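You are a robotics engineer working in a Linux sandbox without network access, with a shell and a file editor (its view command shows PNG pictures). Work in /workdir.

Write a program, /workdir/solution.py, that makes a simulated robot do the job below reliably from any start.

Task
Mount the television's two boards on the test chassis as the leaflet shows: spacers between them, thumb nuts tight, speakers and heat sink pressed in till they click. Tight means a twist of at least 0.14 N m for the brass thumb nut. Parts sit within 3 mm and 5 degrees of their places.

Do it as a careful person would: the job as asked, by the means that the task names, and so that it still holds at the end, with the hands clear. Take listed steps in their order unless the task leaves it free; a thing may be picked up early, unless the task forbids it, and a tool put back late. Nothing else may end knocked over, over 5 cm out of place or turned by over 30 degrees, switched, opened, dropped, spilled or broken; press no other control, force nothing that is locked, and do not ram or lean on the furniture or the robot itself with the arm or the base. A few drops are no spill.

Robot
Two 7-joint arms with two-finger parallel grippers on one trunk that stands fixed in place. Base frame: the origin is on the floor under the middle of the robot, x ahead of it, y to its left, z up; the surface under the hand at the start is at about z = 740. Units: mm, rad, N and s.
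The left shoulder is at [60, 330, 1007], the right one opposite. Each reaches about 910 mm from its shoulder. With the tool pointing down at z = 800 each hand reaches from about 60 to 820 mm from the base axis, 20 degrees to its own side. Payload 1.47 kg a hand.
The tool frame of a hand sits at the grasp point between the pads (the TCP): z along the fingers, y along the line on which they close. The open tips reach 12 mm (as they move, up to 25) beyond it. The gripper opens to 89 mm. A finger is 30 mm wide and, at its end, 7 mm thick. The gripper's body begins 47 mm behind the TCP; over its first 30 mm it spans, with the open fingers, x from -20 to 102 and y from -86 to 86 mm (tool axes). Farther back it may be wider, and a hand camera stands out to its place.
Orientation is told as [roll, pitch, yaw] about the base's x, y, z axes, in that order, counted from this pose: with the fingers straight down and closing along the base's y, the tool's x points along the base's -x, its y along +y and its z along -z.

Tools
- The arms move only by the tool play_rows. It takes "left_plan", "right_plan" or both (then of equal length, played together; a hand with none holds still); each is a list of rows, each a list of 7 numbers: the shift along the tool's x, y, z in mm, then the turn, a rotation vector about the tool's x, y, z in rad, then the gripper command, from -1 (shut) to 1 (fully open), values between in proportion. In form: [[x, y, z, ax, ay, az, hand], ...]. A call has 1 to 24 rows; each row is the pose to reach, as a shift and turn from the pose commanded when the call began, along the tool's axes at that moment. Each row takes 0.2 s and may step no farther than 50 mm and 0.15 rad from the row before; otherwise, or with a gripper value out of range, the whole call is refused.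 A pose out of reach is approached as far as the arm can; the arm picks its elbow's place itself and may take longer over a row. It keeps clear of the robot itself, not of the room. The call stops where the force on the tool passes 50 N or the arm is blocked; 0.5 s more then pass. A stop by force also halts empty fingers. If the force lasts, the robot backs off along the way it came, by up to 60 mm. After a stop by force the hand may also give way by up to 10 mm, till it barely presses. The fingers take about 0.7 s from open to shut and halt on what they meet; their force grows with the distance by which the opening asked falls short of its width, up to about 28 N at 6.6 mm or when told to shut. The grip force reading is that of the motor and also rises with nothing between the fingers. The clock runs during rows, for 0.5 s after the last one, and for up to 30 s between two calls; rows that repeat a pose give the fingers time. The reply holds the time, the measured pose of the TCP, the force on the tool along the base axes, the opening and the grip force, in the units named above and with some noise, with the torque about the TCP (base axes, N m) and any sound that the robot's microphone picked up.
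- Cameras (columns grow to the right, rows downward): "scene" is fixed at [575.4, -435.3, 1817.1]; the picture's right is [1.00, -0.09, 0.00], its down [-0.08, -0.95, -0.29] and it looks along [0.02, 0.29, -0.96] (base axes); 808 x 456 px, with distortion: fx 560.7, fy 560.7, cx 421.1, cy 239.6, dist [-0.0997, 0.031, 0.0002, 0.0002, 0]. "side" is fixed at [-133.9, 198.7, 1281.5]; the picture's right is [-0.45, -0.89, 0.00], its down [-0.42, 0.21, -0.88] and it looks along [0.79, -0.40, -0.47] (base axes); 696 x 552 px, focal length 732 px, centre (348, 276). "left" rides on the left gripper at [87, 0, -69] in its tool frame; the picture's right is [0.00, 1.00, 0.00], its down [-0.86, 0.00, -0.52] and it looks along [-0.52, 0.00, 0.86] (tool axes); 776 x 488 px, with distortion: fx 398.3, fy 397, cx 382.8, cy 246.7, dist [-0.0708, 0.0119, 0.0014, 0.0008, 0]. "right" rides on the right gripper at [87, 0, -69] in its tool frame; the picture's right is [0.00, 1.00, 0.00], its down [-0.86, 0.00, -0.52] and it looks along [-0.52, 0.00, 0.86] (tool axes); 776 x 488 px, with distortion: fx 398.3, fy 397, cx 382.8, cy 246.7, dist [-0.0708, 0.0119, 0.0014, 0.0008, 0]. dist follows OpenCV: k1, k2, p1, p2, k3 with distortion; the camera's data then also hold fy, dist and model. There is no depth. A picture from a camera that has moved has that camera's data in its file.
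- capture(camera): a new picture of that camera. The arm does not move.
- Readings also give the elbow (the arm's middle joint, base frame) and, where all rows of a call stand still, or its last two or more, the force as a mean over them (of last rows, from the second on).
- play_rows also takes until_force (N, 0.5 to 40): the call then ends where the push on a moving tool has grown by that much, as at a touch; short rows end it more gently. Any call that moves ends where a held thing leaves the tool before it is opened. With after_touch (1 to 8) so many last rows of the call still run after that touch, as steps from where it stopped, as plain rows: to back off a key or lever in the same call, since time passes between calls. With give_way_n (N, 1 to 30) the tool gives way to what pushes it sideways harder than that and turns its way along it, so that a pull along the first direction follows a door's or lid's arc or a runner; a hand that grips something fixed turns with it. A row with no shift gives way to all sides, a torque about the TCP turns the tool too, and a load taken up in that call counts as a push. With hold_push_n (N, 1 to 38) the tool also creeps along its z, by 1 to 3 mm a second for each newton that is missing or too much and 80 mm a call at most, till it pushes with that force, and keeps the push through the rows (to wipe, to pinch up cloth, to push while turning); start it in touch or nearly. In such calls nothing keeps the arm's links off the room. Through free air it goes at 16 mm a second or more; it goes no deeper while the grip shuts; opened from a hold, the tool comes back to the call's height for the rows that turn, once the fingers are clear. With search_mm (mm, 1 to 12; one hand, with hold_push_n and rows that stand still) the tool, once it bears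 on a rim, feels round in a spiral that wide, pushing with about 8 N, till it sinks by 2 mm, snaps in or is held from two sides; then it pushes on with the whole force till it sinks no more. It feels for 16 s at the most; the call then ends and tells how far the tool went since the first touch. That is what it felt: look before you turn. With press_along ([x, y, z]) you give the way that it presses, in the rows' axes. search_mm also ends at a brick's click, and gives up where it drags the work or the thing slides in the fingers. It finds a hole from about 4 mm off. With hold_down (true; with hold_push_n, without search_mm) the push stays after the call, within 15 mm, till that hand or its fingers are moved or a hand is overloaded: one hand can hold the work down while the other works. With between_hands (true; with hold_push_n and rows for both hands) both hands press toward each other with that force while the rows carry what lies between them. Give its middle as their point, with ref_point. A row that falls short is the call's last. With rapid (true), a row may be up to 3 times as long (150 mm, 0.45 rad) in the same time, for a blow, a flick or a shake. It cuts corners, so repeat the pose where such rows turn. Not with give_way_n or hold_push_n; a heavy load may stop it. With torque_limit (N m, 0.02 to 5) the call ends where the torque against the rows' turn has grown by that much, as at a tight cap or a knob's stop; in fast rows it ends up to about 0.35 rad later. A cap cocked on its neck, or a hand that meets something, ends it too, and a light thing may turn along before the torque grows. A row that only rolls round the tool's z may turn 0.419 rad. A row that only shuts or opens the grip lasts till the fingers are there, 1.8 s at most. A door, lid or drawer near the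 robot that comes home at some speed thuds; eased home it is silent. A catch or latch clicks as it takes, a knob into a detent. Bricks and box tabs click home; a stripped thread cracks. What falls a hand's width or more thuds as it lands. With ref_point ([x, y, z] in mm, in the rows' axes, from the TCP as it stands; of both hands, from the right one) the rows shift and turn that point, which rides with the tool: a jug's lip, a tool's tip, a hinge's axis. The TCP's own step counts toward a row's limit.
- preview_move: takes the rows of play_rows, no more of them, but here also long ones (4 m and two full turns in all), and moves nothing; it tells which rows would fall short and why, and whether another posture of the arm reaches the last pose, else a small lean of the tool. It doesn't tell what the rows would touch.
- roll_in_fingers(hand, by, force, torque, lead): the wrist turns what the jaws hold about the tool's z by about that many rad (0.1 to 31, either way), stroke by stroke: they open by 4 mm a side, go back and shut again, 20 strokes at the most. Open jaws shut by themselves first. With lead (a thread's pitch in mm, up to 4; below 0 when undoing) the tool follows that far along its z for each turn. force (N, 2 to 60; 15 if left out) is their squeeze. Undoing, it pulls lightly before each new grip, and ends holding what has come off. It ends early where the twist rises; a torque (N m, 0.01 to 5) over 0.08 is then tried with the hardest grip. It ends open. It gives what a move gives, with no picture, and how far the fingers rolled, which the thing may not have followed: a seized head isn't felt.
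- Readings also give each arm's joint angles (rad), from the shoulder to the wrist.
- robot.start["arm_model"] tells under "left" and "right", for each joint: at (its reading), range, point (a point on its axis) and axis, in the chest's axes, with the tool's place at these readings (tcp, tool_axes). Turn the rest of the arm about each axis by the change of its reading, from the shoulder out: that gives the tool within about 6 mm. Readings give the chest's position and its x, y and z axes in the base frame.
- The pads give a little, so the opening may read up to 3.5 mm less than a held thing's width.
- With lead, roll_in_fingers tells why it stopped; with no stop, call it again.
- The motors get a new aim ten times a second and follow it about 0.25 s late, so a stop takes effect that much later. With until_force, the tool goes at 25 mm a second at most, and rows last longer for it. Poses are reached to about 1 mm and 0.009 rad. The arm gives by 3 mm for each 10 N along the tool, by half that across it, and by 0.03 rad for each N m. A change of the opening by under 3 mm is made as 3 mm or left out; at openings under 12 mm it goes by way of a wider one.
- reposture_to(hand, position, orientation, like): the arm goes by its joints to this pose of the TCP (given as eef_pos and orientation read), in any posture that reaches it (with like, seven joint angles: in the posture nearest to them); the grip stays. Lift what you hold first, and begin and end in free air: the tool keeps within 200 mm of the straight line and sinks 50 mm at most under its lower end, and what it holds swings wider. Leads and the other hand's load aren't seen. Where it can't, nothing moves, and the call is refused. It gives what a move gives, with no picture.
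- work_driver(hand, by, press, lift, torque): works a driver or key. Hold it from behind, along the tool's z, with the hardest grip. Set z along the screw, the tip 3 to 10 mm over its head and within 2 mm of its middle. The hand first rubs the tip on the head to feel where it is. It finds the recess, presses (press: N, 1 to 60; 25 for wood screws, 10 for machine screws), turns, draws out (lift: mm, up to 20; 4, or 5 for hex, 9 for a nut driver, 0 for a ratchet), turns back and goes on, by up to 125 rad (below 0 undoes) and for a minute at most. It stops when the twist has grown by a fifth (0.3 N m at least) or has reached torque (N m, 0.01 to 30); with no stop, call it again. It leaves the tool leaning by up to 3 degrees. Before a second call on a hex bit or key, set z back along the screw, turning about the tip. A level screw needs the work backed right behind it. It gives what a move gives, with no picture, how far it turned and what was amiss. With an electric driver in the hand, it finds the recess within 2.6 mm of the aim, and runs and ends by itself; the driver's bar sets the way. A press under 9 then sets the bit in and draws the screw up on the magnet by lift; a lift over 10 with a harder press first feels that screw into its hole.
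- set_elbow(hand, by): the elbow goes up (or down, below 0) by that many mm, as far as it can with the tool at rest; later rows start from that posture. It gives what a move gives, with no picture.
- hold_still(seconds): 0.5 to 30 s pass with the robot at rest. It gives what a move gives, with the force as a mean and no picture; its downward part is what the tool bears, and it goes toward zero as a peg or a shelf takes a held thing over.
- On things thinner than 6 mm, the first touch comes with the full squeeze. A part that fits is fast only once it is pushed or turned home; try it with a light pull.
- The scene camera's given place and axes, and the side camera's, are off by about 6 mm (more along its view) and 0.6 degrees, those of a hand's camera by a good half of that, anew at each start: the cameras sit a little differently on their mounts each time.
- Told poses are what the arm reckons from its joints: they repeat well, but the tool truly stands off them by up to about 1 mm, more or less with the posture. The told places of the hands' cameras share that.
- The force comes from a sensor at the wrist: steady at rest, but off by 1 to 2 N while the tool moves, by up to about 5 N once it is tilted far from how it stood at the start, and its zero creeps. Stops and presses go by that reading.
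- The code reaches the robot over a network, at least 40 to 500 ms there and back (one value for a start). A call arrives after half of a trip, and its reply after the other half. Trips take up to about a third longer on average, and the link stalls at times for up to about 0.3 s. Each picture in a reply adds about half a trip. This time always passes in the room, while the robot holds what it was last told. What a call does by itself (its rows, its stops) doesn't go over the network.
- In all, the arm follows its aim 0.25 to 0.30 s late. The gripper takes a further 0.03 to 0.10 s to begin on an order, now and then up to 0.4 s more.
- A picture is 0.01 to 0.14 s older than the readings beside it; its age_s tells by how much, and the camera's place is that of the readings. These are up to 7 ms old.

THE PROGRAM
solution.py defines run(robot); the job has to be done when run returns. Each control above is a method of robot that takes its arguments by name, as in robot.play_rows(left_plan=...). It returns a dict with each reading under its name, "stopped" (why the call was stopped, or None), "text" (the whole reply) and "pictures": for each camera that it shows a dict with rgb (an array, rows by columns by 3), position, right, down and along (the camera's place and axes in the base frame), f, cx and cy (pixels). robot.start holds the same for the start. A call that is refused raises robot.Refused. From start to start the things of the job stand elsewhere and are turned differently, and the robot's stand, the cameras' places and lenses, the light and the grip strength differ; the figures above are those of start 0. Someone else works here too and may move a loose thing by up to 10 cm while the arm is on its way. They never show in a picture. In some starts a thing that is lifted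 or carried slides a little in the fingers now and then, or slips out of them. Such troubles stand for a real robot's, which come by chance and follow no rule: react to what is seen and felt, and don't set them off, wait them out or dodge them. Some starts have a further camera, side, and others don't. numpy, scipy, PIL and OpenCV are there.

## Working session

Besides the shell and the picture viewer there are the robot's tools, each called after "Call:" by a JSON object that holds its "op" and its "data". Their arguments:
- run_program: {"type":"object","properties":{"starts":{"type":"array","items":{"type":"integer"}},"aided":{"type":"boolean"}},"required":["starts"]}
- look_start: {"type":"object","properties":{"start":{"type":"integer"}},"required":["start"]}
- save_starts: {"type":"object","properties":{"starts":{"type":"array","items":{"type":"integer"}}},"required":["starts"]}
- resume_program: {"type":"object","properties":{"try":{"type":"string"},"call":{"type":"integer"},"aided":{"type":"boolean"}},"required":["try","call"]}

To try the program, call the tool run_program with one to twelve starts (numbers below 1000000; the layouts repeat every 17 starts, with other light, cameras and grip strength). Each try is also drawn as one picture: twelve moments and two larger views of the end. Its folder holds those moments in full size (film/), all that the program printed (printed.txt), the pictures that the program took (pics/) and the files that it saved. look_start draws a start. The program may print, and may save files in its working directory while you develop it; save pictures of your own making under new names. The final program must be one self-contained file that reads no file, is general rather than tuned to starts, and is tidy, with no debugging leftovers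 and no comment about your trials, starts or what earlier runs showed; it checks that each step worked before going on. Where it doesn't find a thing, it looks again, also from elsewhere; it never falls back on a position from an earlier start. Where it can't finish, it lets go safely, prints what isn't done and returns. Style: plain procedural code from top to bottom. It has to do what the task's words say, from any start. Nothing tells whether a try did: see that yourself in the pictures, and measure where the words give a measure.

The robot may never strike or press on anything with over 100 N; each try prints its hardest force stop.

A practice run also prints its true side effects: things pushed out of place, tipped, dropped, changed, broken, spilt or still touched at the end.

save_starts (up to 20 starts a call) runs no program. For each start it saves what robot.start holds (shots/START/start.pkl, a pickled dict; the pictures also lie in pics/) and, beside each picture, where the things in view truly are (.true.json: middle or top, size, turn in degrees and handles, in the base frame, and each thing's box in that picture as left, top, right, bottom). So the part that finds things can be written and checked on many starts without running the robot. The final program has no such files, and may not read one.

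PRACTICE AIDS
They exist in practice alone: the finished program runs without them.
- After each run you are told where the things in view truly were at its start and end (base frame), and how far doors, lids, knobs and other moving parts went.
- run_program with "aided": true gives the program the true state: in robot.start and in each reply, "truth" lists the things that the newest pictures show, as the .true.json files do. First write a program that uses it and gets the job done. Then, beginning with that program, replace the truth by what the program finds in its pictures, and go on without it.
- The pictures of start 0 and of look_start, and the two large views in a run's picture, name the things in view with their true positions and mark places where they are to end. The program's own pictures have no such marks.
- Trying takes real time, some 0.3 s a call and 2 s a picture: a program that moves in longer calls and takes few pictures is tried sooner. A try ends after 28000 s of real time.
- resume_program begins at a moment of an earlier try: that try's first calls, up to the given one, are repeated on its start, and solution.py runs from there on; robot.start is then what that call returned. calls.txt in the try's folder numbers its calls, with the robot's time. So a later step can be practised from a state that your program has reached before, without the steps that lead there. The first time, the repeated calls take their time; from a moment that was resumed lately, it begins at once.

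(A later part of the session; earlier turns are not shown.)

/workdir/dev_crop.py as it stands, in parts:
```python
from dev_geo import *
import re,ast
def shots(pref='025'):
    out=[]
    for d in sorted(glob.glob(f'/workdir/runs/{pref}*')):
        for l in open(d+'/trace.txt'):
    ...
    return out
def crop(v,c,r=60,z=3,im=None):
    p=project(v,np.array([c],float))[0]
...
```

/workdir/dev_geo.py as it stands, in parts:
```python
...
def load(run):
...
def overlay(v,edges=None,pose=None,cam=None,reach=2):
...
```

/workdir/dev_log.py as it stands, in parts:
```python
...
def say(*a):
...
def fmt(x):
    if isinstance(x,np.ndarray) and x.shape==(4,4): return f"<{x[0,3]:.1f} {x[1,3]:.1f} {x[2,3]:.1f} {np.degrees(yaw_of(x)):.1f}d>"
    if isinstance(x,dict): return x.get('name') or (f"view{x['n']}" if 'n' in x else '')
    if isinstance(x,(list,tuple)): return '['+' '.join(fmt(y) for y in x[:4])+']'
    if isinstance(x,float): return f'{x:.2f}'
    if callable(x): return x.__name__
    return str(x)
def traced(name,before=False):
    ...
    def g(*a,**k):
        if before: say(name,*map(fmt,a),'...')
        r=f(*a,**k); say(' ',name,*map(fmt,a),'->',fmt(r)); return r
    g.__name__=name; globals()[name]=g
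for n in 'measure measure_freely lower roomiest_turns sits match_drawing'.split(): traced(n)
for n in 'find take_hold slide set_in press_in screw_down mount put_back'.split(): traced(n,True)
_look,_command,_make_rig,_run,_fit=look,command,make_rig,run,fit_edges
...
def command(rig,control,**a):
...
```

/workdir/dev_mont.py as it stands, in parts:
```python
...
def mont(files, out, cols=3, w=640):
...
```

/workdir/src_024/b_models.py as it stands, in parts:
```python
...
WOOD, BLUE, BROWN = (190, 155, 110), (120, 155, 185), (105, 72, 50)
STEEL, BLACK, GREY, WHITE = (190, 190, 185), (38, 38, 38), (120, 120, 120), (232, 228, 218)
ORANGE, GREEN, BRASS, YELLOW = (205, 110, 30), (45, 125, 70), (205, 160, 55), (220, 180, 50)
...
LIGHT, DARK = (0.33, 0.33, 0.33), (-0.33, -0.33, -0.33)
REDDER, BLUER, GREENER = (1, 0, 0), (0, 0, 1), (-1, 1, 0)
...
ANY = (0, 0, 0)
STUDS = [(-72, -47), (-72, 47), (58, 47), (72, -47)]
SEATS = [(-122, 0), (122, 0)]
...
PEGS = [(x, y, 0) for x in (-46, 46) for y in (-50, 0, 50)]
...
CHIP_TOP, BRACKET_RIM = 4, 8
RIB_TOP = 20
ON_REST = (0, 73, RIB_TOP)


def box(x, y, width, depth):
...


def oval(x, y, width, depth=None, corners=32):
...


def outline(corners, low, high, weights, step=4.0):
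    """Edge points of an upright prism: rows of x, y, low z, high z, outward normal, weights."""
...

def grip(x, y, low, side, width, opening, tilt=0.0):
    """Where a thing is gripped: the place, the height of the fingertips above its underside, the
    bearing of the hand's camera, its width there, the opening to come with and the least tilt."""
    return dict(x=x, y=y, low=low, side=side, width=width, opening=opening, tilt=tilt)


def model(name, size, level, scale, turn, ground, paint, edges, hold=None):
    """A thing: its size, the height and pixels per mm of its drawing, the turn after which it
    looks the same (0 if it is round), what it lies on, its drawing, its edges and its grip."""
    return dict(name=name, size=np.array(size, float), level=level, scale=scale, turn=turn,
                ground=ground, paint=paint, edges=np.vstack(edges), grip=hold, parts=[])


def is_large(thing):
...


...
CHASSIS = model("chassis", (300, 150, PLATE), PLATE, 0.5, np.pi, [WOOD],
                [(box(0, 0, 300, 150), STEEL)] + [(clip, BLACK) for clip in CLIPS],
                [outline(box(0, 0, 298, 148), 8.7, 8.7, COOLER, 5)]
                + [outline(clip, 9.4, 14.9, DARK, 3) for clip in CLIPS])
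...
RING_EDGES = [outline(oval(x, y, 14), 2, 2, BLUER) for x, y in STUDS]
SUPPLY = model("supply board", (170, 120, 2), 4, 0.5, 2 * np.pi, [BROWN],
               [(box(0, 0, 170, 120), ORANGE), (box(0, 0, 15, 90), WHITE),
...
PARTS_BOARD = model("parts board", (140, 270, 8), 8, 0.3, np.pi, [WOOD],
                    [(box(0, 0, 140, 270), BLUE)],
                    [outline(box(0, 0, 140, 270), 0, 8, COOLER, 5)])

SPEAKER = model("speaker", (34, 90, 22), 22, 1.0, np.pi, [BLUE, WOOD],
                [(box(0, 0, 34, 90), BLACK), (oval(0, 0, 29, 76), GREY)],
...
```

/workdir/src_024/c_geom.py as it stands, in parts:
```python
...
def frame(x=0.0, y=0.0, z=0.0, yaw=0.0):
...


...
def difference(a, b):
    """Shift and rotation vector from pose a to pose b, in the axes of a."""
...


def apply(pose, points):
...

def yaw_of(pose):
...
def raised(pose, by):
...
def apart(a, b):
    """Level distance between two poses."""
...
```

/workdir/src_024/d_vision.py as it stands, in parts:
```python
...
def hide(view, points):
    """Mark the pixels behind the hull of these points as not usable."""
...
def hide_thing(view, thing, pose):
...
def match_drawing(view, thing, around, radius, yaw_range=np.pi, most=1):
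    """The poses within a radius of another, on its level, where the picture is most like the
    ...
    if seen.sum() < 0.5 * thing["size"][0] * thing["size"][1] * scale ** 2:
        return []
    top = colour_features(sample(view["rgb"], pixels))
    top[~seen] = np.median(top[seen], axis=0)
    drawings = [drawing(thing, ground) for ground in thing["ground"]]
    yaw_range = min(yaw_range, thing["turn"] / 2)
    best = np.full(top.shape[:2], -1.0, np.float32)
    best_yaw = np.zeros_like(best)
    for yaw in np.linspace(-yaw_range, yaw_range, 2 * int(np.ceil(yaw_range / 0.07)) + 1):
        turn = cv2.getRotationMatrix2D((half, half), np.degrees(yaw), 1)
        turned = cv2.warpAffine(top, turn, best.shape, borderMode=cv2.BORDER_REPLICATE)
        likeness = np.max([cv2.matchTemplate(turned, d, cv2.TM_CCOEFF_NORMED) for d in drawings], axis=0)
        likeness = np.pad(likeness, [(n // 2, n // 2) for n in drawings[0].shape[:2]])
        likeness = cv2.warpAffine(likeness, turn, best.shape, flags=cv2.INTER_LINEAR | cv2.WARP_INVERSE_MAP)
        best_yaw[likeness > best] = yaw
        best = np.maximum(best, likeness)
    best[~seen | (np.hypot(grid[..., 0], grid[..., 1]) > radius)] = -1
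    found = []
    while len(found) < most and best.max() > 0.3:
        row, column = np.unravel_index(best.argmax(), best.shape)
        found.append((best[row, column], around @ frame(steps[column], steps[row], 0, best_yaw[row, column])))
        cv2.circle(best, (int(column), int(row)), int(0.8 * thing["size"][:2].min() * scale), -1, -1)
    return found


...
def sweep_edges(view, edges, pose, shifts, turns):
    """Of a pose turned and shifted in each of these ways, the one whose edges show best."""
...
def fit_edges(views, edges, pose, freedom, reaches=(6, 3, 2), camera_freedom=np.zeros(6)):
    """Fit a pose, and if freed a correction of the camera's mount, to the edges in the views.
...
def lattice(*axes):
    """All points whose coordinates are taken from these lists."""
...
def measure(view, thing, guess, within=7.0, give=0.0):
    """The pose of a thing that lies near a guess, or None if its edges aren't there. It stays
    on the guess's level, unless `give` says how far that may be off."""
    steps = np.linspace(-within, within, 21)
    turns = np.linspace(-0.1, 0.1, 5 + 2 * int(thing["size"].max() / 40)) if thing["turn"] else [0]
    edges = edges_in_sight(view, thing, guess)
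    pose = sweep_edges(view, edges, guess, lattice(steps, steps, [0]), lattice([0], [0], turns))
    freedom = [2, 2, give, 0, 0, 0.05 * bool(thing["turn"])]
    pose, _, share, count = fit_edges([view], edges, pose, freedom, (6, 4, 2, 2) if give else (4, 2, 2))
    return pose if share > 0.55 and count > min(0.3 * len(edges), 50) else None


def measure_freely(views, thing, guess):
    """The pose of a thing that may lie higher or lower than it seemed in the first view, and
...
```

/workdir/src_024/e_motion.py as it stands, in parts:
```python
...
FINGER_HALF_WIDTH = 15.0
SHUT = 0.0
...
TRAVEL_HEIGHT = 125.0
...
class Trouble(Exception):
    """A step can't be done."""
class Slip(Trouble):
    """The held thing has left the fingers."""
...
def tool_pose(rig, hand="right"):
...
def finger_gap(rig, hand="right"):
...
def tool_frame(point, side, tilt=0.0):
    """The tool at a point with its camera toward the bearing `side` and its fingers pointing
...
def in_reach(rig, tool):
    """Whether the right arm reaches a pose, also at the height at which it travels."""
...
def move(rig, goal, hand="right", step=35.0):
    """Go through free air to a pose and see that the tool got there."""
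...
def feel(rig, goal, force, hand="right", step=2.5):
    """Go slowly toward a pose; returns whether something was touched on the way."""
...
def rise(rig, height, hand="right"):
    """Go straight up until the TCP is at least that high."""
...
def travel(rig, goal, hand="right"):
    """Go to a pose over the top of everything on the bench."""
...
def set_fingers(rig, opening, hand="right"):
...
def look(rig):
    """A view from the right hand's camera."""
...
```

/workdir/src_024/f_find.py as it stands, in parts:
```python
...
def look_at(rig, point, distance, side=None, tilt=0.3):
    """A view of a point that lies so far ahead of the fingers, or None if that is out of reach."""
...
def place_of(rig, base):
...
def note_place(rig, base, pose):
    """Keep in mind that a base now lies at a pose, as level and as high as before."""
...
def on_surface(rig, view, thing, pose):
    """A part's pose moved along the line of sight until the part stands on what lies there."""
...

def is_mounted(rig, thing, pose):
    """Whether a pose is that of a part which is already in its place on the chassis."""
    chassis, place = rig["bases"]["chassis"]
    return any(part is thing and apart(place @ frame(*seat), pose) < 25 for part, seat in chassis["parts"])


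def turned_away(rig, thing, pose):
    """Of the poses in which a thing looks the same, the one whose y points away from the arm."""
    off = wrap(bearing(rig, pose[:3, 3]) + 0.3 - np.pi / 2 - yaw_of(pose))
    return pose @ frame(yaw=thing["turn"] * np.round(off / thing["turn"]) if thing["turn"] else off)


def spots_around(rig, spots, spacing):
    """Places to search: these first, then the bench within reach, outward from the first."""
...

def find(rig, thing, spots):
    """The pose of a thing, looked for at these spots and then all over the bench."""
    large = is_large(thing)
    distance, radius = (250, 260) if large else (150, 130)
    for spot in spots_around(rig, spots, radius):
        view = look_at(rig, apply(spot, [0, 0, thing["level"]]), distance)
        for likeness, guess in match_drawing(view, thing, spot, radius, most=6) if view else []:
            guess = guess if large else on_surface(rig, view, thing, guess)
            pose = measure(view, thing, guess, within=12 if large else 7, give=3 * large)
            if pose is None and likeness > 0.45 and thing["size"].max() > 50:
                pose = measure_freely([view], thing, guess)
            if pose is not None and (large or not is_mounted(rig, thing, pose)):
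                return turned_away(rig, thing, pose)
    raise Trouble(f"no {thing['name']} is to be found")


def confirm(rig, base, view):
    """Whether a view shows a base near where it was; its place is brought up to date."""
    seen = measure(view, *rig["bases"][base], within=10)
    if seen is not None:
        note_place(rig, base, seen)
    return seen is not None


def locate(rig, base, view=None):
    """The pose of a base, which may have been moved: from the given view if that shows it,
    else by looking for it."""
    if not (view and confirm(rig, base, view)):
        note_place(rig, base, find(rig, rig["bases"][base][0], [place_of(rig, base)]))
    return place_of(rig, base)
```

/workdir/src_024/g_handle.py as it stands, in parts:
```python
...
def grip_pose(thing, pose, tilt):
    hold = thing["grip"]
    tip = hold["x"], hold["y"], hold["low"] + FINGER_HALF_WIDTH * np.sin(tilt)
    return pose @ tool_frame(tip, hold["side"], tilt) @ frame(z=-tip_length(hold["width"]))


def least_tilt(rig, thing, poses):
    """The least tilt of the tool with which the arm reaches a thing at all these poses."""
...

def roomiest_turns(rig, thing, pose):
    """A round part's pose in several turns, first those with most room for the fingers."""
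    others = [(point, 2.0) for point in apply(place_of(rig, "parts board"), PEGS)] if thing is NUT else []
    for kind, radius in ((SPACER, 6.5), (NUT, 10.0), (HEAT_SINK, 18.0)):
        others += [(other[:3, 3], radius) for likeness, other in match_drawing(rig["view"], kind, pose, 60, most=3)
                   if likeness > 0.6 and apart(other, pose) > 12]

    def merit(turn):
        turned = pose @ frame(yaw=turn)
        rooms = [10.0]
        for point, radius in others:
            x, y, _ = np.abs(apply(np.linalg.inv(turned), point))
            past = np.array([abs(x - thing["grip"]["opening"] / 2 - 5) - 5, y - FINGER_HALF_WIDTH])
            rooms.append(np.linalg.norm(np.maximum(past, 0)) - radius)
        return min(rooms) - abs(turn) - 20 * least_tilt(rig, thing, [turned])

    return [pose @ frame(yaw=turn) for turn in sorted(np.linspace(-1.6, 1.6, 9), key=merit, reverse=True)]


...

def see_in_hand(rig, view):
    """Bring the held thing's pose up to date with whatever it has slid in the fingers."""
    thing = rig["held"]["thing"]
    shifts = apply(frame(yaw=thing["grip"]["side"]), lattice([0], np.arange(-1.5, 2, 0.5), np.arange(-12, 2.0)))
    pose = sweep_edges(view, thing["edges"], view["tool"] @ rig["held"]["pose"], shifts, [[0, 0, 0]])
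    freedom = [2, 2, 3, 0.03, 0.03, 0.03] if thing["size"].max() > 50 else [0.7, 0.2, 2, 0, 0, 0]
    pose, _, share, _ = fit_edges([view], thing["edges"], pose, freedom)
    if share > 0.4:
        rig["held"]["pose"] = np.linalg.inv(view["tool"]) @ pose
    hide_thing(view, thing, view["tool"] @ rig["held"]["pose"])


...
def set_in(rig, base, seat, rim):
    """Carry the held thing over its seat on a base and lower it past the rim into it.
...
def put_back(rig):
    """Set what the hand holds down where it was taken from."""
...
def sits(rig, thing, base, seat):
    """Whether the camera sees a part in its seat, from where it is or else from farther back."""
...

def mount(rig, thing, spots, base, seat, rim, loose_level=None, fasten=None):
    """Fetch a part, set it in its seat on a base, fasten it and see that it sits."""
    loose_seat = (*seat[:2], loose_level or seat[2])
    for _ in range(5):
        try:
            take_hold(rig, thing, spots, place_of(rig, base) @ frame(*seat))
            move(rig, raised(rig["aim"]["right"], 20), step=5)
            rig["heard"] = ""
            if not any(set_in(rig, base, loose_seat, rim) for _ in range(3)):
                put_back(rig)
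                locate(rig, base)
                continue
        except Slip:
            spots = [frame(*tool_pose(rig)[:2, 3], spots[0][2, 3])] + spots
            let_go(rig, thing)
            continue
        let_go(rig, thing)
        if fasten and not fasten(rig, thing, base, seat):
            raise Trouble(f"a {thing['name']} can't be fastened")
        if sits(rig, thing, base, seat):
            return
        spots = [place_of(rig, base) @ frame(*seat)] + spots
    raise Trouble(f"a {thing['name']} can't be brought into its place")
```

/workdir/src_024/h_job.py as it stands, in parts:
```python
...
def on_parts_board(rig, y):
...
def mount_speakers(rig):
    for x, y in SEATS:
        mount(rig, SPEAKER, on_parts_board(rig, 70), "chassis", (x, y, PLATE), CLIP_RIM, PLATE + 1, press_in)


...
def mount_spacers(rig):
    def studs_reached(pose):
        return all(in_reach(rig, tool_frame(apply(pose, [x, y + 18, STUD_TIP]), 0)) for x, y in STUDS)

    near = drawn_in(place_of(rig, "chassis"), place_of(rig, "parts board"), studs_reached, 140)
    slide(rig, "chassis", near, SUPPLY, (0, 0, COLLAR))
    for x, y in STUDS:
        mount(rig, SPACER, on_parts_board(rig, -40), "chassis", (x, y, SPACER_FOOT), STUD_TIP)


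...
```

```bash
cd /workdir && d=024_start20; t=$(grep -n "slide  chassis" runs/$d/trace.txt | tail -2 | head -1 | sed 's/.*\[\([0-9]*\)\..*/\1/' | cut -c1-5); grep -E "slide|until_force': 25" runs/$d/trace.txt | cut -c1-220; grep -c . runs/$d/trace.txt; grep -B3 -A14 "'until_force': 6.*TOUCH" runs/$d/trace.txt | cut -c1-200 | head -50
```

```text
[201.4 282] slide  chassis <606.6 -25.6 740.7 -47.3d> supply board [0 0 17] ...
[212.8 297]       cmd play_rows {'until_force': 25} [601.5, -26.2, 795.0] [3.8, 7.1, 0.5] 14.7 []
[217.1 304]   slide  chassis <606.6 -25.6 740.7 -47.3d> supply board [0 0 17] -> None
[354.2 490] slide  board rest <807.6 -275.7 740.7 -42.9d> board rest ...
[368.4 505]       cmd play_rows {'until_force': 25} [715.4, -315.8, 779.2] [-0.7, 0.5, 0.4] 10.1 []
[371.6 511]   slide  board rest <807.6 -275.7 740.7 -42.9d> board rest -> None
[403.9 558] slide  board rest <845.0 -235.5 740.7 -42.9d> board rest ...
[420.8 578]       cmd play_rows {'until_force': 25} [752.2, -276.4, 779.3] [-0.6, -0.9, 0.0] 10.1 []
[423.6 584]   slide  board rest <845.0 -235.5 740.7 -42.9d> board rest -> None
[1363.6 1916] slide  chassis <658.4 35.7 740.7 -47.2d> signal board [0 0 45] ...
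[1378.8 1938]       cmd play_rows {'until_force': 25} [631.6, 34.6, 819.4] [-5.9, -5.7, 2.5] 14.0 []
[1382.7 1945]   slide  chassis <658.4 35.7 740.7 -47.2d> signal board [0 0 45] -> None
567
[46.0 59]   find  speaker [<492.6 241.9 748.7 -41.2d>] -> <475.6 273.4 748.7 -41.4d>
[51.5 65]     fit [view7] share 1.00 n 124/124 [-0.1 -0.2  0. ] [0.  0.  0.1]
[51.5 65]   measure view7 speaker <475.6 273.4 748.7 -41.4d> -> <475.8 273.8 748.7 -41.3d>
[55.3 69]       cmd play_rows {'until_force': 6} [472.9, 270.0, 785.8] [0.3, -0.2, 1.5] 45.5 ['stopped in row 7 (right hand): TOUCH']
[56.8 72] find  speaker [<475.6 273.4 748.7 -41.4d> <492.6 241.9 748.7 -41.2d>] ...
[57.9 77]   match_drawing view8 speaker <475.6 273.4 748.7 -41.4d> 130 -> [[0.8860922 <475.5 274.8 748.7 -41.4d>] [0.62894374 <530.0 220.2 748.7 17.3d>] [0.41050923 <436.0 361.6 748.7 -45.3d>] [0.3830
[57.9 77]     fit [view8] share 1.00 n 124/124 [-0.1  0.   0. ] [ 0.   0.  -0.3]
[57.9 77]   measure view8 speaker <475.5 274.8 748.7 -41.4d> -> <476.0 274.4 748.7 -41.4d>
[57.9 77]   find  speaker [<475.6 273.4 748.7 -41.4d> <492.6 241.9 748.7 -41.2d>] -> <476.0 274.4 748.7 -41.4d>
[63.1 84]     fit [view9] share 1.00 n 124/124 [-0.3 -0.1  0. ] [0.  0.  1.1]
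[63.1 84]   measure view9 speaker <476.0 274.4 748.7 -41.4d> -> <475.7 273.6 748.7 -41.3d>
[66.8 88]       cmd play_rows {'until_force': 6} [473.0, 270.2, 786.0] [-0.2, -0.7, 1.1] 45.5 ['stopped in row 6 (right hand): TOUCH']
[68.3 89] find  speaker [<476.0 274.4 748.7 -41.4d> <475.6 273.4 748.7 -41.4d> <492.6 241.9 748.7 -41.2d>] ...
[69.4 91]       miss 2 <450.8 237.9 914.0 55.5d> [-1.6  0.6  0.6] [-5.7 -2.  -4.1] [0.707, 0.611, 0.34, 1.48, -0.278, 0.792, 0.157]
[70.3 96]   match_drawing view10 speaker <476.0 274.4 748.7 -41.4d> 130 -> [[0.89244473 <475.3 273.7 748.7 -41.4d>] [0.6367577 <529.0 219.7 748.7 17.3d>] [0.39874032 <437.7 364.1 748.7 -45.3d>] [0.371
[70.3 97]     fit [view10] share 1.00 n 124/124 [-0.1  0.1  0. ] [0.  0.  1.4]
[70.3 97]   measure view10 speaker <475.3 273.7 748.7 -41.4d> -> <475.4 273.8 748.7 -41.3d>
[70.3 97]   find  speaker [<476.0 274.4 748.7 -41.4d> <475.6 273.4 748.7 -41.4d> <492.6 241.9 748.7 -41.2d>] -> <475.4 273.8 748.7 -41.3d>
[75.8 104]     fit [view11] share 1.00 n 124/124 [-0.1 -0.   0. ] [ 0.   0.  -0.6]
[75.8 104]   measure view11 speaker <475.4 273.8 748.7 -41.3d> -> <475.3 273.9 748.7 -41.3d>
[79.1 107]       cmd play_rows {'until_force': 6} [471.9, 270.6, 786.5] [0.0, -0.3, 0.5] 45.1 []
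[80.7 109]   take_hold  speaker [<492.6 241.9 748.7 -41.2d>] <575.6 125.3 749.7 -47.2d> -> None
[82.2 112] set_in  chassis [-122 0 10] 15 ...
[85.8 117]     fit [view12] share 1.00 n 99/124 [-0.1 -0.6 -0.4] [ 5.4  0.1 13. ]
[85.8 117]   inhand speaker view12 [ 0.9 -0.6  0.6] [ 5.4  0.1 13. ]
[85.8 119]     fit [view12] share 0.93 n 139/436 [ 0.5 -0.6  0. ] [ 0.   0.  -1.1]
```

```bash
cd /workdir && python3 - <<'EOF'
import re
def sub(f,a,b):
    s=open(f).read(); assert s.count(a)==1,(f,a,s.count(a)); open(f,'w').write(s.replace(a,b))
B='src/b_models.py'
sub(B,'''def grip(x, y, low, side, width, opening, tilt=0.0):
    """Where a thing is gripped: the place, the height of the fingertips above its underside, the
    bearing of the hand's camera, its width there, the opening to come with and the least tilt."""
    return dict(x=x, y=y, low=low, side=side, width=width, opening=opening, tilt=tilt)


def model(name, size, level, scale, turn, ground, paint, edges, hold=None):
    """A thing: its size, the height and pixels per mm of its drawing, the turn after which it
    looks the same (0 if it is round), what it lies on, its drawing, its edges and its grip."""
    return dict(name=name, size=np.array(size, float), level=level, scale=scale, turn=turn,
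                ground=ground, paint=paint, edges=np.vstack(edges), grip=hold, parts=[])
''','''def grip(x, y, low, side, width, opening, tilt=0.0, turns=(0,), shifts=(0,)):
    """Where a thing is gripped: the place, the height of the fingertips above its underside, the
    bearing of the hand's camera, its width there, the opening to come with, the least tilt, and
    the turns and the shifts along y that do as well."""
    return dict(x=x, y=y, low=low, side=side, width=width, opening=opening, tilt=tilt,
                turns=turns, shifts=shifts)


def model(name, size, level, scale, turn, ground, paint, edges, hold=None, tipped=False):
    """A thing: its size, the height and pixels per mm of its drawing, the turn after which it
    looks the same (0 if it is round), what it may lie on, its drawing, its edges and its grip."""
    return dict(name=name, size=np.array(size, float), level=level, scale=scale, turn=turn,
                ground=ground, paint=paint, edges=np.vstack(edges), grip=hold, tipped=tipped, parts=[])
''')
s=open(B).read()
s=s.replace('4, 0.5, 2 * np.pi, [BROWN],','4, 0.5, 2 * np.pi, [BROWN, WOOD],')
i=s.index('SPEAKER = model(')
s=s[:i]+'''ALL_ROUND = np.linspace(-1.6, 1.6, 9)
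SPEAKER = model("speaker", (34, 90, 22), 22, 1.0, np.pi, [BLUE, WOOD],
                [(box(0, 0, 34, 90), BLACK), (oval(0, 0, 29, 76), GREY)],
                [outline(oval(0, 0, 29.2, 75.5, 64), 22.9, 22.9, LIGHT),
                 outline(box(0, 0, 33.3, 89.2), 1.8, 20.5, DARK)],
                grip(0, 0, 7, np.pi / 2, 34, 46, 0.2, shifts=(-24, -12, 0, 12, 24)))
SPACER = model("spacer", (13, 13, 26), 26, 2.0, 0, [BLUE, WOOD, ORANGE],
               [(oval(0, 0, 13), WHITE), (oval(0, 0, 6), BLACK)],
               [outline(oval(0, 0, 13.3), 26, 26, LIGHT), outline(oval(0, 0, 6, corners=20), 26, 26, DARK)],
               grip(0, 0, 11, np.pi / 2, 13, 24, turns=ALL_ROUND))
NUT = model("thumb nut", (20, 20, 13), 13, 1.5, 0, [BLUE, WOOD, GREEN],
            [(oval(0, 0, 20), BRASS), (oval(0, 0, 5.4), BLACK)],
            [outline(oval(0, 0, 20), 13, 13, ANY), outline(oval(0, 0, 20), 3, 13, ANY),
             outline(oval(0, 0, 5.4, corners=20), 13, 13, DARK)],
            grip(0, 0, 3.5, np.pi / 2, 20, 30, turns=ALL_ROUND))
FINS = [box(x, 0, 1.9, 28) for x in np.linspace(-13.05, 13.05, 7)]
HEAT_SINK = model("heat sink", (28, 28, 16), 16, 2.0, np.pi, [BLUE, WOOD, GREEN],
                  [(box(0, 0, 28, 28), (70, 70, 68))] + [(fin, STEEL) for fin in FINS],
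                  [outline(fin, 16, 16, REDDER, 7) for fin in FINS] + [outline(box(0, 0, 28, 28), 0, 16, ANY, 2)],
                  grip(0, 0, 6, np.pi / 2, 28, 38))

# A part on its side has its top toward y. It is gripped with the tool tilted back and with its foot
# standing out past the fingers, so that tilting the tool the other way sets it on that foot.
SPACER_ON_SIDE = model("spacer", (13, 26, 13), 6.5, 1.5, np.pi, [BLUE, WOOD, ORANGE],
                       [(box(0, 0, 13, 26), (205, 198, 182))],
                       [outline(box(0, 0, 13.2, 26.7), 6.5, 6.5, ANY, 2)],
                       grip(0, 7, 1.3, np.pi / 2, 13, 24, -0.2, turns=(0, np.pi)), tipped=True)
NUT_PROFILE = np.array([[-5.2, -6.6], [5.2, -6.6], [5.2, -3.2], [10, -3.2],
                        [10, 6.6], [-10, 6.6], [-10, -3.2], [-5.2, -3.2]])
NUT_ON_SIDE = model("thumb nut", (20, 13, 20), 10, 1.5, 2 * np.pi, [BLUE, WOOD, GREEN],
                    [(NUT_PROFILE, (175, 125, 35))], [outline(NUT_PROFILE, 10, 10, ANY, 1.5)],
                    grip(0, 10.5, 2, np.pi / 2, 20, 30, -0.2), tipped=True)
LOOSE_PARTS = [SPEAKER, SPACER, NUT, HEAT_SINK, SPACER_ON_SIDE, NUT_ON_SIDE]
'''
open(B,'w').write(s)

V='src/d_vision.py'
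sub(V,'''    return pose if share > 0.55 and count > min(0.3 * len(edges), 50) else None''',
'''    return pose if share > (0.7 if thing["tipped"] else 0.55) and count > min(0.3 * len(edges), 50) else None''')

F='src/f_find.py'
s=open(F).read()
i=s.index('def is_mounted'); j=s.index('def turned_away')
s=s[:i]+'''def hide_mounted(rig, view):
    """Leave out of a view what could pass for a loose part: those mounted, and the boards' rings."""
    for base, pose in rig["bases"].values():
        for part, seat in base["parts"]:
            if is_large(part):
                for x, y in STUDS:
                    hide(view, apply(pose @ frame(*seat), np.c_[oval(x, y, 14), np.full(32, 2)]))
            else:
                hide_thing(view, part, pose @ frame(*seat))


'''+s[j:]
i=s.index('def find(rig'); j=s.index('def confirm')
s=s[:i]+'''def find(rig, thing, spots):
    """The pose of a large thing, looked for at these spots and then all over the bench."""
    for spot in spots_around(rig, spots, 260):
        view = look_at(rig, apply(spot, [0, 0, thing["level"]]), 250)
        for likeness, guess in match_drawing(view, thing, spot, 260, most=6) if view else []:
            pose = measure(view, thing, guess, within=12, give=3)
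            if pose is None and likeness > 0.45:
                pose = measure_freely([view], thing, guess)
            if pose is not None:
                return turned_away(rig, thing, pose)
    raise Trouble(f"no {thing['name']} is to be found")


def sightings(rig, view, forms, spot):
    """Where a view seems to show a part in one of these forms, as (likeness, form, pose)."""
    hide_mounted(rig, view)
    for form in forms:
        for likeness, guess in match_drawing(view, form, spot, 130, most=6):
            guess = on_surface(rig, view, form, guess)
            pose = measure(view, form, guess)
            if pose is None and likeness > 0.45 and form["size"].max() > 50:
                pose = measure_freely([view], form, guess)
            if pose is not None:
                yield likeness, form, pose


def inspect(rig, forms, guess):
    """The form and pose of the part at a place, from a close look straight down; or None."""
    view = look_at(rig, apply(guess, [0, 0, 10]), 100, tilt=0.475)
    matches = [(likeness, form, pose) for form in forms if view
               for likeness, pose in match_drawing(view, form, guess, 15)]
    if not matches:
        return None
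    _, form, pose = max(matches, key=lambda match: match[0])
    pose = measure(view, form, on_surface(rig, view, form, pose), within=3)
    return None if pose is None else (form, pose)


def find_part(rig, part, spots):
    """The form and pose of a loose part: an upright one at these spots, or else any on the bench."""
    forms = [form for form in LOOSE_PARTS if form["name"] == part["name"]]
    searches = [(spot, [part]) for spot in spots] + [(spot, forms) for spot in spots_around(rig, spots, 130)]
    for spot, wanted in searches:
        view = look_at(rig, apply(spot, [0, 0, part["level"]]), 150)
        for likeness, form, pose in sightings(rig, view, wanted, spot) if view else []:
            certain = len(forms) == 1 or (form is part and likeness > 0.8)
            found = (form, pose) if certain else inspect(rig, forms, pose)
            if found:
                return found[0], turned_away(rig, *found)
    raise Trouble(f"no {part['name']} is to be found")


'''+s[j:]
open(F,'w').write(s)

G='src/g_handle.py'
sub(G,'FINGER_HALF_WIDTH * np.sin(tilt)\n    return pose @ tool_frame','FINGER_HALF_WIDTH * abs(np.sin(tilt))\n    return pose @ tool_frame')
s=open(G).read()
i=s.index('def roomiest_turns'); j=s.index('def see_in_hand')
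s=s[:i]+'''def roomiest_grips(rig, thing, pose):
    """A part with each of its grips and its pose for that, first those with most room for the fingers."""
    hold = thing["grip"]
    others = [apply(place_of(rig, "parts board"), PEGS)] if hold["low"] < PEG_HEIGHT else []
    for kind in LOOSE_PARTS:
        others += [apply(other, kind["edges"][:, :3])
                   for likeness, other in match_drawing(rig["view"], kind, pose, 50 + kind["size"].max() / 2, most=3)
                   if likeness > 0.6 + 0.1 * kind["tipped"] and apart(other, pose) > 12]
    grips = []
    for turn, shift in lattice(hold["turns"], hold["shifts"]):
        gripped, turned = dict(thing, grip=dict(hold, y=hold["y"] + shift)), pose @ frame(yaw=turn)
        room = 10.0
        for points in others:
            x, y, _ = np.abs(apply(np.linalg.inv(turned), points) - [0, hold["y"] + shift, 0]).T
            past = np.c_[np.abs(x - hold["opening"] / 2 - 5) - 5, y - FINGER_HALF_WIDTH]
            room = min(room, (np.linalg.norm(np.maximum(past, 0), axis=1) + np.minimum(past.max(axis=1), 0)).min())
        grips.append((room - abs(turn) - abs(shift) / 12 - 20 * least_tilt(rig, gripped, [turned]), gripped, turned))
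    return [way[1:] for way in sorted(grips, key=lambda way: -way[0])]


def let_go(rig, thing):
    set_fingers(rig, thing["grip"]["opening"])
    rig["held"] = None
    rise(rig, rig["table"] + TRAVEL_HEIGHT)


def measure_again(rig, thing, pose, earlier_views):
    """The pose of a thing that the hand is about to grip, or None if it isn't there."""
    view = look(rig)
    seen = measure(view, thing, pose, give=1.0 * is_large(thing))
    if earlier_views and (seen is None or apart(seen, pose) > 2.5):
        return measure_freely(earlier_views + [view], thing, pose)
    return seen


def take_hold(rig, wanted, spots, goal, known=False):
    """Find a thing, unless it is known to be at the first spot, and grip it so that it can be
    brought to a goal."""
    touches = 0
    for attempt in range(7):
        set_fingers(rig, wanted["grip"]["opening"])
        if known and not attempt:
            thing, pose, views = wanted, spots[0], []
        elif is_large(wanted):
            thing, pose, views = wanted, find(rig, wanted, spots), [rig["view"]]
        else:
            grips = roomiest_grips(rig, *find_part(rig, wanted, spots))
            (thing, pose), views = grips[touches % len(grips)], [rig["view"]]
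        spots = [pose] + spots
        tilt = least_tilt(rig, thing, [pose] if thing["tipped"] else [pose, goal])
        if tilt == np.inf:
            raise Trouble(f"the {thing['name']} is out of reach")
        if tilt < 0 and touches and in_reach(rig, grip_pose(thing, pose, 0)):
            tilt = 0.0
        travel(rig, grip_pose(thing, pose @ frame(z=45), tilt))
        pose = pose if thing["tipped"] else measure_again(rig, thing, pose, views)
        if pose is None:
            continue
        tool = grip_pose(thing, pose @ frame(z=min(2.0 * touches, 4, thing["size"][2] / 6)), tilt)
        move(rig, grip_pose(thing, pose @ frame(z=25), tilt), step=15)
        if feel(rig, tool, 6, step=4):
            touches += 1
        else:
            set_fingers(rig, SHUT)
            if abs(finger_gap(rig) - thing["grip"]["width"]) < 2.5:
                rig["held"] = dict(thing=thing, pose=np.linalg.inv(tool_pose(rig)) @ pose, origin=tool)
                return
        let_go(rig, thing)
    raise Trouble(f"the {wanted['name']} can't be gripped")


def stand_up(rig):
    """Set a part that was picked up lying on its foot, where the speakers lay. Returns that spot."""
    thing, spot = rig["held"]["thing"], place_of(rig, "parts board") @ frame(48, 100, PARTS_BOARD["size"][2])
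    middle = apply(rig["held"]["pose"], [0, 0, thing["level"]])
    tool = tool_frame(spot[:3, 3], yaw_of(spot) + np.pi / 2, 1.25) @ frame(*-middle)
    travel(rig, raised(tool, 45))
    if not feel(rig, raised(tool, 18), 5, step=4):
        feel(rig, tool, 3, step=1)
    let_go(rig, thing)
    return spot


def slide(rig, base, goal, handle, seat=(0, 0, 0)):
    """Draw a base over the bench to a goal, by a handle that sits at a seat on it."""
    for _ in range(4):
        if apart(place_of(rig, base), goal) < 15:
            return
        take_hold(rig, handle, [place_of(rig, base) @ frame(*seat)], goal @ frame(*seat), known=True)
        held = rig["held"]["pose"] @ np.linalg.inv(frame(*seat))
        tool = raised(goal, (tool_pose(rig) @ held)[2, 3] - goal[2, 3]) @ np.linalg.inv(held)
        try:
            for _ in range(3):
                if not feel(rig, tool, 35, step=4):
                    break
        except Slip:
            pass
        note_place(rig, base, tool_pose(rig) @ held)
        let_go(rig, handle)
        locate(rig, base, look(rig))
    raise Trouble(f"the {base} can't be slid to where it is needed")


'''+s[j:]
i=s.index('def mount(')
s=s[:i]+'''def bring(rig, thing, spots, base, seat, rim):
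    """Fetch a part and set it loosely in its seat. Returns whether it has got there; a part that
    lay on its side is only stood up. Places where a part is left are added to the spots."""
    take_hold(rig, thing, spots, place_of(rig, base) @ frame(*seat))
    move(rig, raised(rig["aim"]["right"], 20), step=5)
    rig["heard"] = ""
    if rig["held"]["thing"]["tipped"]:
        spots.insert(0, stand_up(rig))
        return False
    if any(set_in(rig, base, seat, rim) for _ in range(3)):
        let_go(rig, thing)
        return True
    put_back(rig)
    locate(rig, base)
    return False


def mount(rig, thing, spots, base, seat, rim, loose_level=None, fasten=None):
    """Bring a part into its seat on a base, fasten it and see that it sits."""
    for _ in range(8):
        try:
            if not bring(rig, thing, spots, base, (*seat[:2], loose_level or seat[2]), rim):
                continue
        except Slip:
            let_go(rig, thing)
            spots.insert(0, frame(*tool_pose(rig)[:2, 3], spots[0][2, 3]))
            if fasten or apart(spots[0], place_of(rig, base) @ frame(*seat)) > 40:
                continue
        if fasten and not fasten(rig, thing, base, seat):
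            raise Trouble(f"a {thing['name']} can't be fastened")
        if sits(rig, thing, base, seat):
            return
        spots.insert(0, place_of(rig, base) @ frame(*seat))
    raise Trouble(f"a {thing['name']} can't be brought into its place")
'''
open(G,'w').write(s)
sub(B,"RIB_TOP = 20\n","RIB_TOP = 20\nPEG_HEIGHT = 9\n")
H='src/h_job.py'
sub(H,'''    for x, y in SEATS:
        mount(rig, SPEAKER, on_parts_board(rig, 70), "chassis"''','''    spots = on_parts_board(rig, 70)
    for x, y in SEATS:
        mount(rig, SPEAKER, spots, "chassis"''')
sub(H,'''    for x, y in STUDS:
        mount(rig, SPACER, on_parts_board(rig, -40), "chassis"''','''    spots = on_parts_board(rig, -40)
    for x, y in STUDS:
        mount(rig, SPACER, spots, "chassis"''')
sub(H,'''    for x, y in STUDS:
        mount(rig, NUT, on_parts_board(rig, -70), "chassis"''','''    spots = on_parts_board(rig, -70)
    for x, y in STUDS:
        mount(rig, NUT, spots, "chassis"''')
EOF
./build.sh && python3 dev_lint.py | grep -v "unused local"
cat > t.py <<'EOF'
from dev_crop import *
import re
ON_HEAD=model("thumb nut",(20,20,13),13,1.5,0,[BLUE],NUT['paint'],[outline(oval(0,0,20),9.8,9.8,ANY),outline(oval(0,0,20),0,9.8,ANY),outline(oval(0,0,5.4,corners=20),13,13,DARK)])
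def both(v,pose):
    out=[]
    for m in (NUT,ON_HEAD):
        st=np.linspace(-4,4,17); p=sweep_edges(v,m['edges'],pose,lattice(st,st,[0]),[[0,0,0]])
        p,_,share,n=fit_edges([v],m['edges'],p,[2,2,0,0,0,0],(4,2,2)); out.append(n)
    return tuple(out)
for d in sorted(glob.glob('runs/024*'))[:12]:
    L=load(d[5:]); T=open(d+'/trace.txt').read().split('\n'); o=[]
    for a,b in zip(T,T[1:]):
        m=re.search(r'measure view(\d+) thumb nut <.*> -> <(\S+) (\S+) (\S+) ',a)
        if m and "'until_force': 6" in b: o.append(both(L[int(m[1])],frame(*map(float,m.groups()[1:]))))
    print(d,o)
for run,k,ids,t in shots():
    if k=='nut' and t['tilt']!=90:
        L=load(run); print(run,t['tilt'],[both(L[i],frame(*t['centre'][:2],t['foot_top_z'][0])) for i in ids])
EOF
python3 t.py
```

```text
built
unused ['BLUER', 'REDDER', '_', 'clip_corners', 'run']
runs/024_start17 [(83, 66), (84, 62), (84, 64), (84, 60)]
runs/024_start18 [(84, 63), (83, 63), (84, 66), (84, 65)]
runs/024_start19 [(83, 67), (83, 64), (84, 66), (84, 66)]
runs/024_start20 [(84, 66), (84, 61), (84, 67), (84, 65)]
runs/024_start21 [(83, 65), (84, 67), (84, 67), (84, 65)]
runs/024_start23 [(83, 63), (84, 65), (84, 64), (84, 62), (46, 42), (50, 56)]
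runs/024_start24 [(82, 64), (83, 66), (84, 65), (84, 66)]
runs/024_start25 [(84, 66), (83, 64), (84, 65), (84, 66)]
runs/024_start26 [(84, 65), (84, 66), (84, 67), (84, 66)]
runs/024_start27 [(84, 66), (84, 68), (84, 65), (84, 65), (84, 64)]
runs/024_start28 [(84, 63), (84, 65), (84, 67), (83, 64)]
runs/024_start31 [(84, 66), (84, 65), (84, 68), (84, 67)]
025_start17 0 [(84, 84), (84, 84), (83, 63)]
025_start18 0 [(84, 84), (84, 84), (84, 66)]
025_start18 0 [(84, 80), (84, 82), (81, 63)]
025_start18 0 [(84, 84), (84, 84), (81, 65)]
025_start19 0 [(84, 84), (84, 84), (84, 66)]
025_start19 0 [(84, 84), (84, 84), (82, 66)]
025_start20 0 [(84, 84), (84, 84), (83, 68)]
025_start20 0 [(84, 84), (82, 82), (84, 62)]
025_start20 0 [(84, 84), (84, 84), (82, 67)]
025_start21 180 [(84, 84), (84, 84), (64, 79)]
025_start23 0 [(84, 84), (84, 84), (83, 66)]
025_start23 0 [(82, 82), (82, 82), (83, 68)]
```

```bash
cd /workdir && python3 - <<'EOF'
def sub(f,a,b):
    s=open(f).read(); assert s.count(a)==1,(f,a,s.count(a)); open(f,'w').write(s.replace(a,b))
B='src/b_models.py'; G='src/g_handle.py'
sub(B,'''LOOSE_PARTS =''','''NUT_ON_HEAD = model("thumb nut", (20, 20, 13), 13, 1.5, 0, NUT["ground"], NUT["paint"],
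                    [outline(oval(0, 0, 20), 9.8, 9.8, ANY), outline(oval(0, 0, 20), 0, 9.8, ANY),
                     outline(oval(0, 0, 5.4, corners=20), 13, 13, DARK)],
                    grip(0, 0, 2, np.pi / 2, 20, 30), tipped=True)
LOOSE_PARTS =''')
sub(G,'''def take_hold(''','''def is_on_head(view, pose):
    """Whether a slanting view shows the thumb nut at a pose to be upside down."""
    upright, on_head = (fit_edges([view], form["edges"], pose, [2, 2, 0, 0, 0, 0], (6, 4, 2, 2))[3]
                        for form in (NUT, NUT_ON_HEAD))
    return on_head > upright + 7


def take_hold(''')
sub(G,'''            continue
        tool = grip_pose(''','''            continue
        if wanted is NUT and not thing["tipped"] and is_on_head(rig["view"], pose):
            thing = NUT_ON_HEAD
        tool = grip_pose(''')
sub(G,'[0, 0, thing["level"]])\n    tool = tool_frame(spot','[0, 0, thing["size"][2] / 2])\n    tool = tool_frame(spot')
sub(G,'"""Set a part that was picked up lying on its foot, where the speakers lay. Returns that spot."""','"""Set a tipped part down a quarter turn further on, where the speakers lay. Returns that spot."""')
sub('dev_log.py',"'measure measure_freely lower roomiest_turns sits match_drawing'","'measure measure_freely lower roomiest_grips sits match_drawing inspect is_on_head'")
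sub('dev_log.py',"'find take_hold slide set_in","'find find_part stand_up take_hold slide set_in")
sub('dev_log.py',"return x.get('name') or","return (x.get('name') and x['name']+'~'*x['tipped']+(f\"+{x['grip']['y']:.0f}\" if x['name']=='speaker' else '')) or")
sub('dev_log.py',"r=f(*a,**k); say(' ',name,*map(fmt,a),'->',fmt(r)); return r","r=f(*a,**k)\n        if r is None or len(np.shape(r) if isinstance(r,(np.ndarray,bool,np.bool_)) else r) or name!='match_drawing': say(' ',name,*map(fmt,a),'->',fmt(r))\n        return r")
EOF
cat > dev_x2.py <<'EOF'

# ---- fault injection: drop parts on purpose
PLAN={'rows':None,'rng':None,'n':{}}
ODDS={'speaker':.25,'supply board':.35,'signal board':.35,'spacer':.45,'thumb nut':.4,'heat sink':.3}
MOST={'speaker':1,'supply board':1,'signal board':1,'spacer':2,'thumb nut':2,'heat sink':1}
_take2,_play2=take_hold,play
def take_hold(rig,wanted,spots,goal,known=False):
    PLAN['rows']=None
    _take2(rig,wanted,spots,goal,known=known)
    if PLAN['rng'] is None: PLAN['rng']=np.random.default_rng(int(abs(rig['robot'].start['pictures']['right']['f']*1000))+SEED)
    rng,t=PLAN['rng'],rig['held']['thing']
    if not known and not t['tipped'] and PLAN['n'].get(t['name'],0)<MOST[t['name']] and rng.random()<ODDS[t['name']]:
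        PLAN['n'][t['name']]=PLAN['n'].get(t['name'],0)+1
        PLAN['rows']=int(rng.integers(3,24) if rng.random()<.85 else rng.integers(24,40))
def play(rig,poses,hand='right',**o):
    if PLAN['rows'] is not None and rig['held']:
        if len(poses)>PLAN['rows']:
            k=PLAN['rows']; PLAN['rows']=None
            t=rig['held']['thing']; rig['held']=None
            g=float(np.interp(t['grip']['width']+5,[0,21.5,44.8,88.8],[-1,-.5,0,1]))
            rows=[[*map(float,difference(rig['aim'][hand],p)),-1.0 if i<k else g] for i,p in enumerate(poses[:k+1])][:23]
            rows[-1][-1]=g
            command(rig,'play_rows',right_plan=rows+[rows[-1]]); rig['aim'][hand]=tool_pose(rig); rig['opening'][hand]=t['grip']['width']+5
            say('INJECT',t['name'],fmt(tool_pose(rig))); raise Slip('injected')
        PLAN['rows']-=len(poses)
    return _play2(rig,poses,hand,**o)
SEED=0
EOF
./build.sh dev_log.py dev_x2.py
cat > t.py <<'EOF'
# false sightings of tipped forms in ordinary views
from dev_crop import *
import re
for d in ['024_start17','024_start20','024_start23','024_start26']:
    L=load(d); T=open(f'runs/{d}/trace.txt').read()
    fp=lambda m:frame(*map(float,m[:3]),np.radians(float(m[3])))
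    ch=fp(re.findall(r'slide  chassis <(\S+) (\S+) (\S+) (\S+)d> supply',T)[0])
    pb=fp(re.findall(r'find  parts board .* -> <(\S+) (\S+) (\S+) (\S+)d>',T)[0])
    ids=[int(i) for i in re.findall(r'measure view(\d+) chassis',T)][6::5]
    for i in ids:
        v=L[i]; rig=dict(table=ch[2,3],bases={'chassis':(CHASSIS,ch),'parts board':(PARTS_BOARD,pb)})
        o=[(f['name'][:3],round(float(l),2),p[:3,3].round()) for l,f,p in sightings(rig,v,[SPACER_ON_SIDE,NUT_ON_SIDE],ch@frame(z=20))]
        print(d,i,o,flush=True)
EOF
time python3 t.py
```

```text
built
024_start17 15 []
024_start17 25 [('thu', 0.55, array([ 682., -251.,  749.]))]
024_start17 36 []
024_start17 48 []
024_start17 57 [('spa', 0.58, array([ 594., -308.,  740.])), ('thu', 0.63, array([ 750., -179.,  749.]))]
024_start17 64 [('thu', 0.52, array([ 555., -150.,  749.]))]
024_start20 18 []
024_start20 28 [('thu', 0.55, array([ 628., -104.,  750.]))]
024_start20 37 [('spa', 0.61, array([672.,  -9., 750.]))]
024_start20 51 []
024_start20 58 []
024_start20 67 [('thu', 0.56, array([550.,  34., 750.]))]
024_start23 14 [('spa', 0.53, array([593., -54., 749.]))]
024_start23 24 [('thu', 0.53, array([ 676., -203.,  749.]))]
024_start23 33 [('spa', 0.75, array([ 716., -129.,  749.]))]
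024_start23 47 [('thu', 0.6, array([ 549., -126.,  749.])), ('thu', 0.57, array([ 684., -243.,  749.]))]
024_start23 54 [('spa', 0.51, array([705., -84., 740.])), ('thu', 0.58, array([ 600., -114.,  749.])), ('thu', 0.58, array([ 701., -187.,  749.])), ('thu', 0.54, array([ 674., -257.,  749.]))]
024_start26 15 []
024_start26 25 [('thu', 0.54, array([ 645., -134.,  749.]))]
024_start26 36 []
024_start26 46 [('thu', 0.57, array([678., -98., 749.]))]
024_start26 55 []
024_start26 62 [('thu', 0.57, array([659., -83., 749.])), ('thu', 0.53, array([508., -33., 749.]))]
real	5m13.517s
user	5m13.754s
sys	0m3.341s
```

```bash
cd /workdir && cat > t.py <<'EOF'
from dev_crop import *
C=[(17,25,'n',682,-251,749),(17,57,'s',594,-308,740),(17,57,'n',750,-179,749),(17,64,'n',555,-150,749),(20,28,'n',628,-104,750),(20,37,'s',672,-9,750),(23,14,'s',593,-54,749),(23,33,'s',716,-129,749),(23,47,'n',549,-126,749),(23,54,'s',705,-84,740),(23,54,'n',600,-114,749),(26,62,'n',659,-83,749)]
ims=[]
for s,i,k,x,y,z in C:
    v=load(f'024_start{s}')[i]; f=NUT_ON_SIDE if k=='n' else SPACER_ON_SIDE
    l,g=match_drawing(v,f,frame(x,y,z),8)[0]; p=measure(v,f,g); p=g if p is None else p
    im=crop(v,[x,y,z+8],50,2.4,overlay(v,f['edges'],p)); cv2.putText(im,f"{s} {i} {l:.2f}",(3,14),0,.45,(0,255,255),1); ims.append(im)
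mont(ims,'v/a.png',6,240)
EOF
time python3 t.py
```

```text
real	0m7.437s
user	0m6.670s
sys	0m0.191s
```

View /workdir/v/a.png

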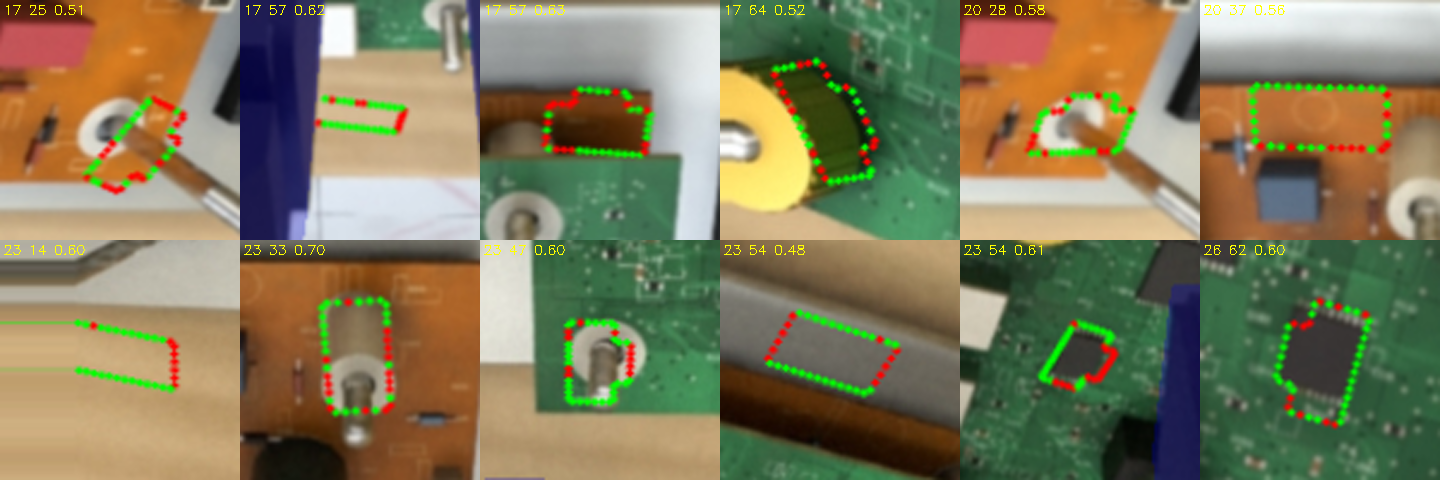

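```bash
cd /workdir && python3 - <<'EOF'
def sub(f,a,b):
    s=open(f).read(); assert s.count(a)==1,(f,a,s.count(a)); open(f,'w').write(s.replace(a,b))
sub('src/d_vision.py','best.max() > 0.3:','best.max() > (0.64 if thing["tipped"] else 0.3):')
sub('src/d_vision.py','''    for yaw in np.linspace(-yaw_range, yaw_range, 2 * int(np.ceil(yaw_range / 0.07)) + 1):''','''    yaw_step = 0.18 if thing["tipped"] else 0.07
    for yaw in np.linspace(-yaw_range, yaw_range, 2 * int(np.ceil(yaw_range / yaw_step)) + 1):''')
sub('src/g_handle.py','likeness > 0.6 + 0.1 * kind["tipped"] and','likeness > 0.6 and')
F='src/f_find.py'
sub(F,'''def sightings(rig, view, forms, spot):
    """Where a view seems to show a part in one of these forms, as (likeness, form, pose)."""
    hide_mounted(rig, view)
    for form in forms:
        for likeness, guess in match_drawing(view, form, spot, 130, most=6):''','''def sightings(rig, view, forms, spot, radius):
    """Where a view seems to show a loose part in one of these forms, as (likeness, form, pose)."""
    if view is None:
        return
    hide_mounted(rig, view)
    for form in forms:
        for likeness, guess in match_drawing(view, form, spot, radius, most=6):''')
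s=open(F).read(); i=s.index('def inspect'); j=s.index('def confirm')
s=s[:i]+'''def find_part(rig, part, spots):
    """The form and pose of a loose part: an upright one at these spots, or else any on the bench.
    What may be a tipped part is told apart by a close look straight down."""
    forms = [form for form in LOOSE_PARTS if form["name"] == part["name"]]
    searches = [(spot, [part]) for spot in spots] + [(spot, forms) for spot in spots_around(rig, spots, 130)]
    for spot, wanted in searches:
        view = look_at(rig, apply(spot, [0, 0, part["level"]]), 150)
        for likeness, form, pose in sightings(rig, view, wanted, spot, 130):
            if len(forms) > 1 and (form["tipped"] or likeness < 0.8):
                close = look_at(rig, apply(pose, [0, 0, 10]), 100, tilt=0.475)
                likeness, form, pose = max(sightings(rig, close, forms, pose, 15), key=lambda seen: seen[0],
                                           default=(0, None, None))
                if likeness < 0.55:
                    continue
            return form, turned_away(rig, form, pose)
    raise Trouble(f"no {part['name']} is to be found")


'''+s[j:]
open(F,'w').write(s)
sub('dev_log.py',' inspect is_on_head',' is_on_head')
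EOF
./build.sh dev_log.py dev_x2.py; python3 dev_lint.py | grep -v "unused local"
```

```text
built
unused ['BLUER', 'REDDER', '_', 'clip_corners']
long 1150 131
long 1151 179
long 1161 155
long 1169 181
long 1173 204
long 1177 176
long 1178 235
long 1187 151
long 1190 178
long 1197 176
long 1207 127
long 1218 121
long 1220 139
```

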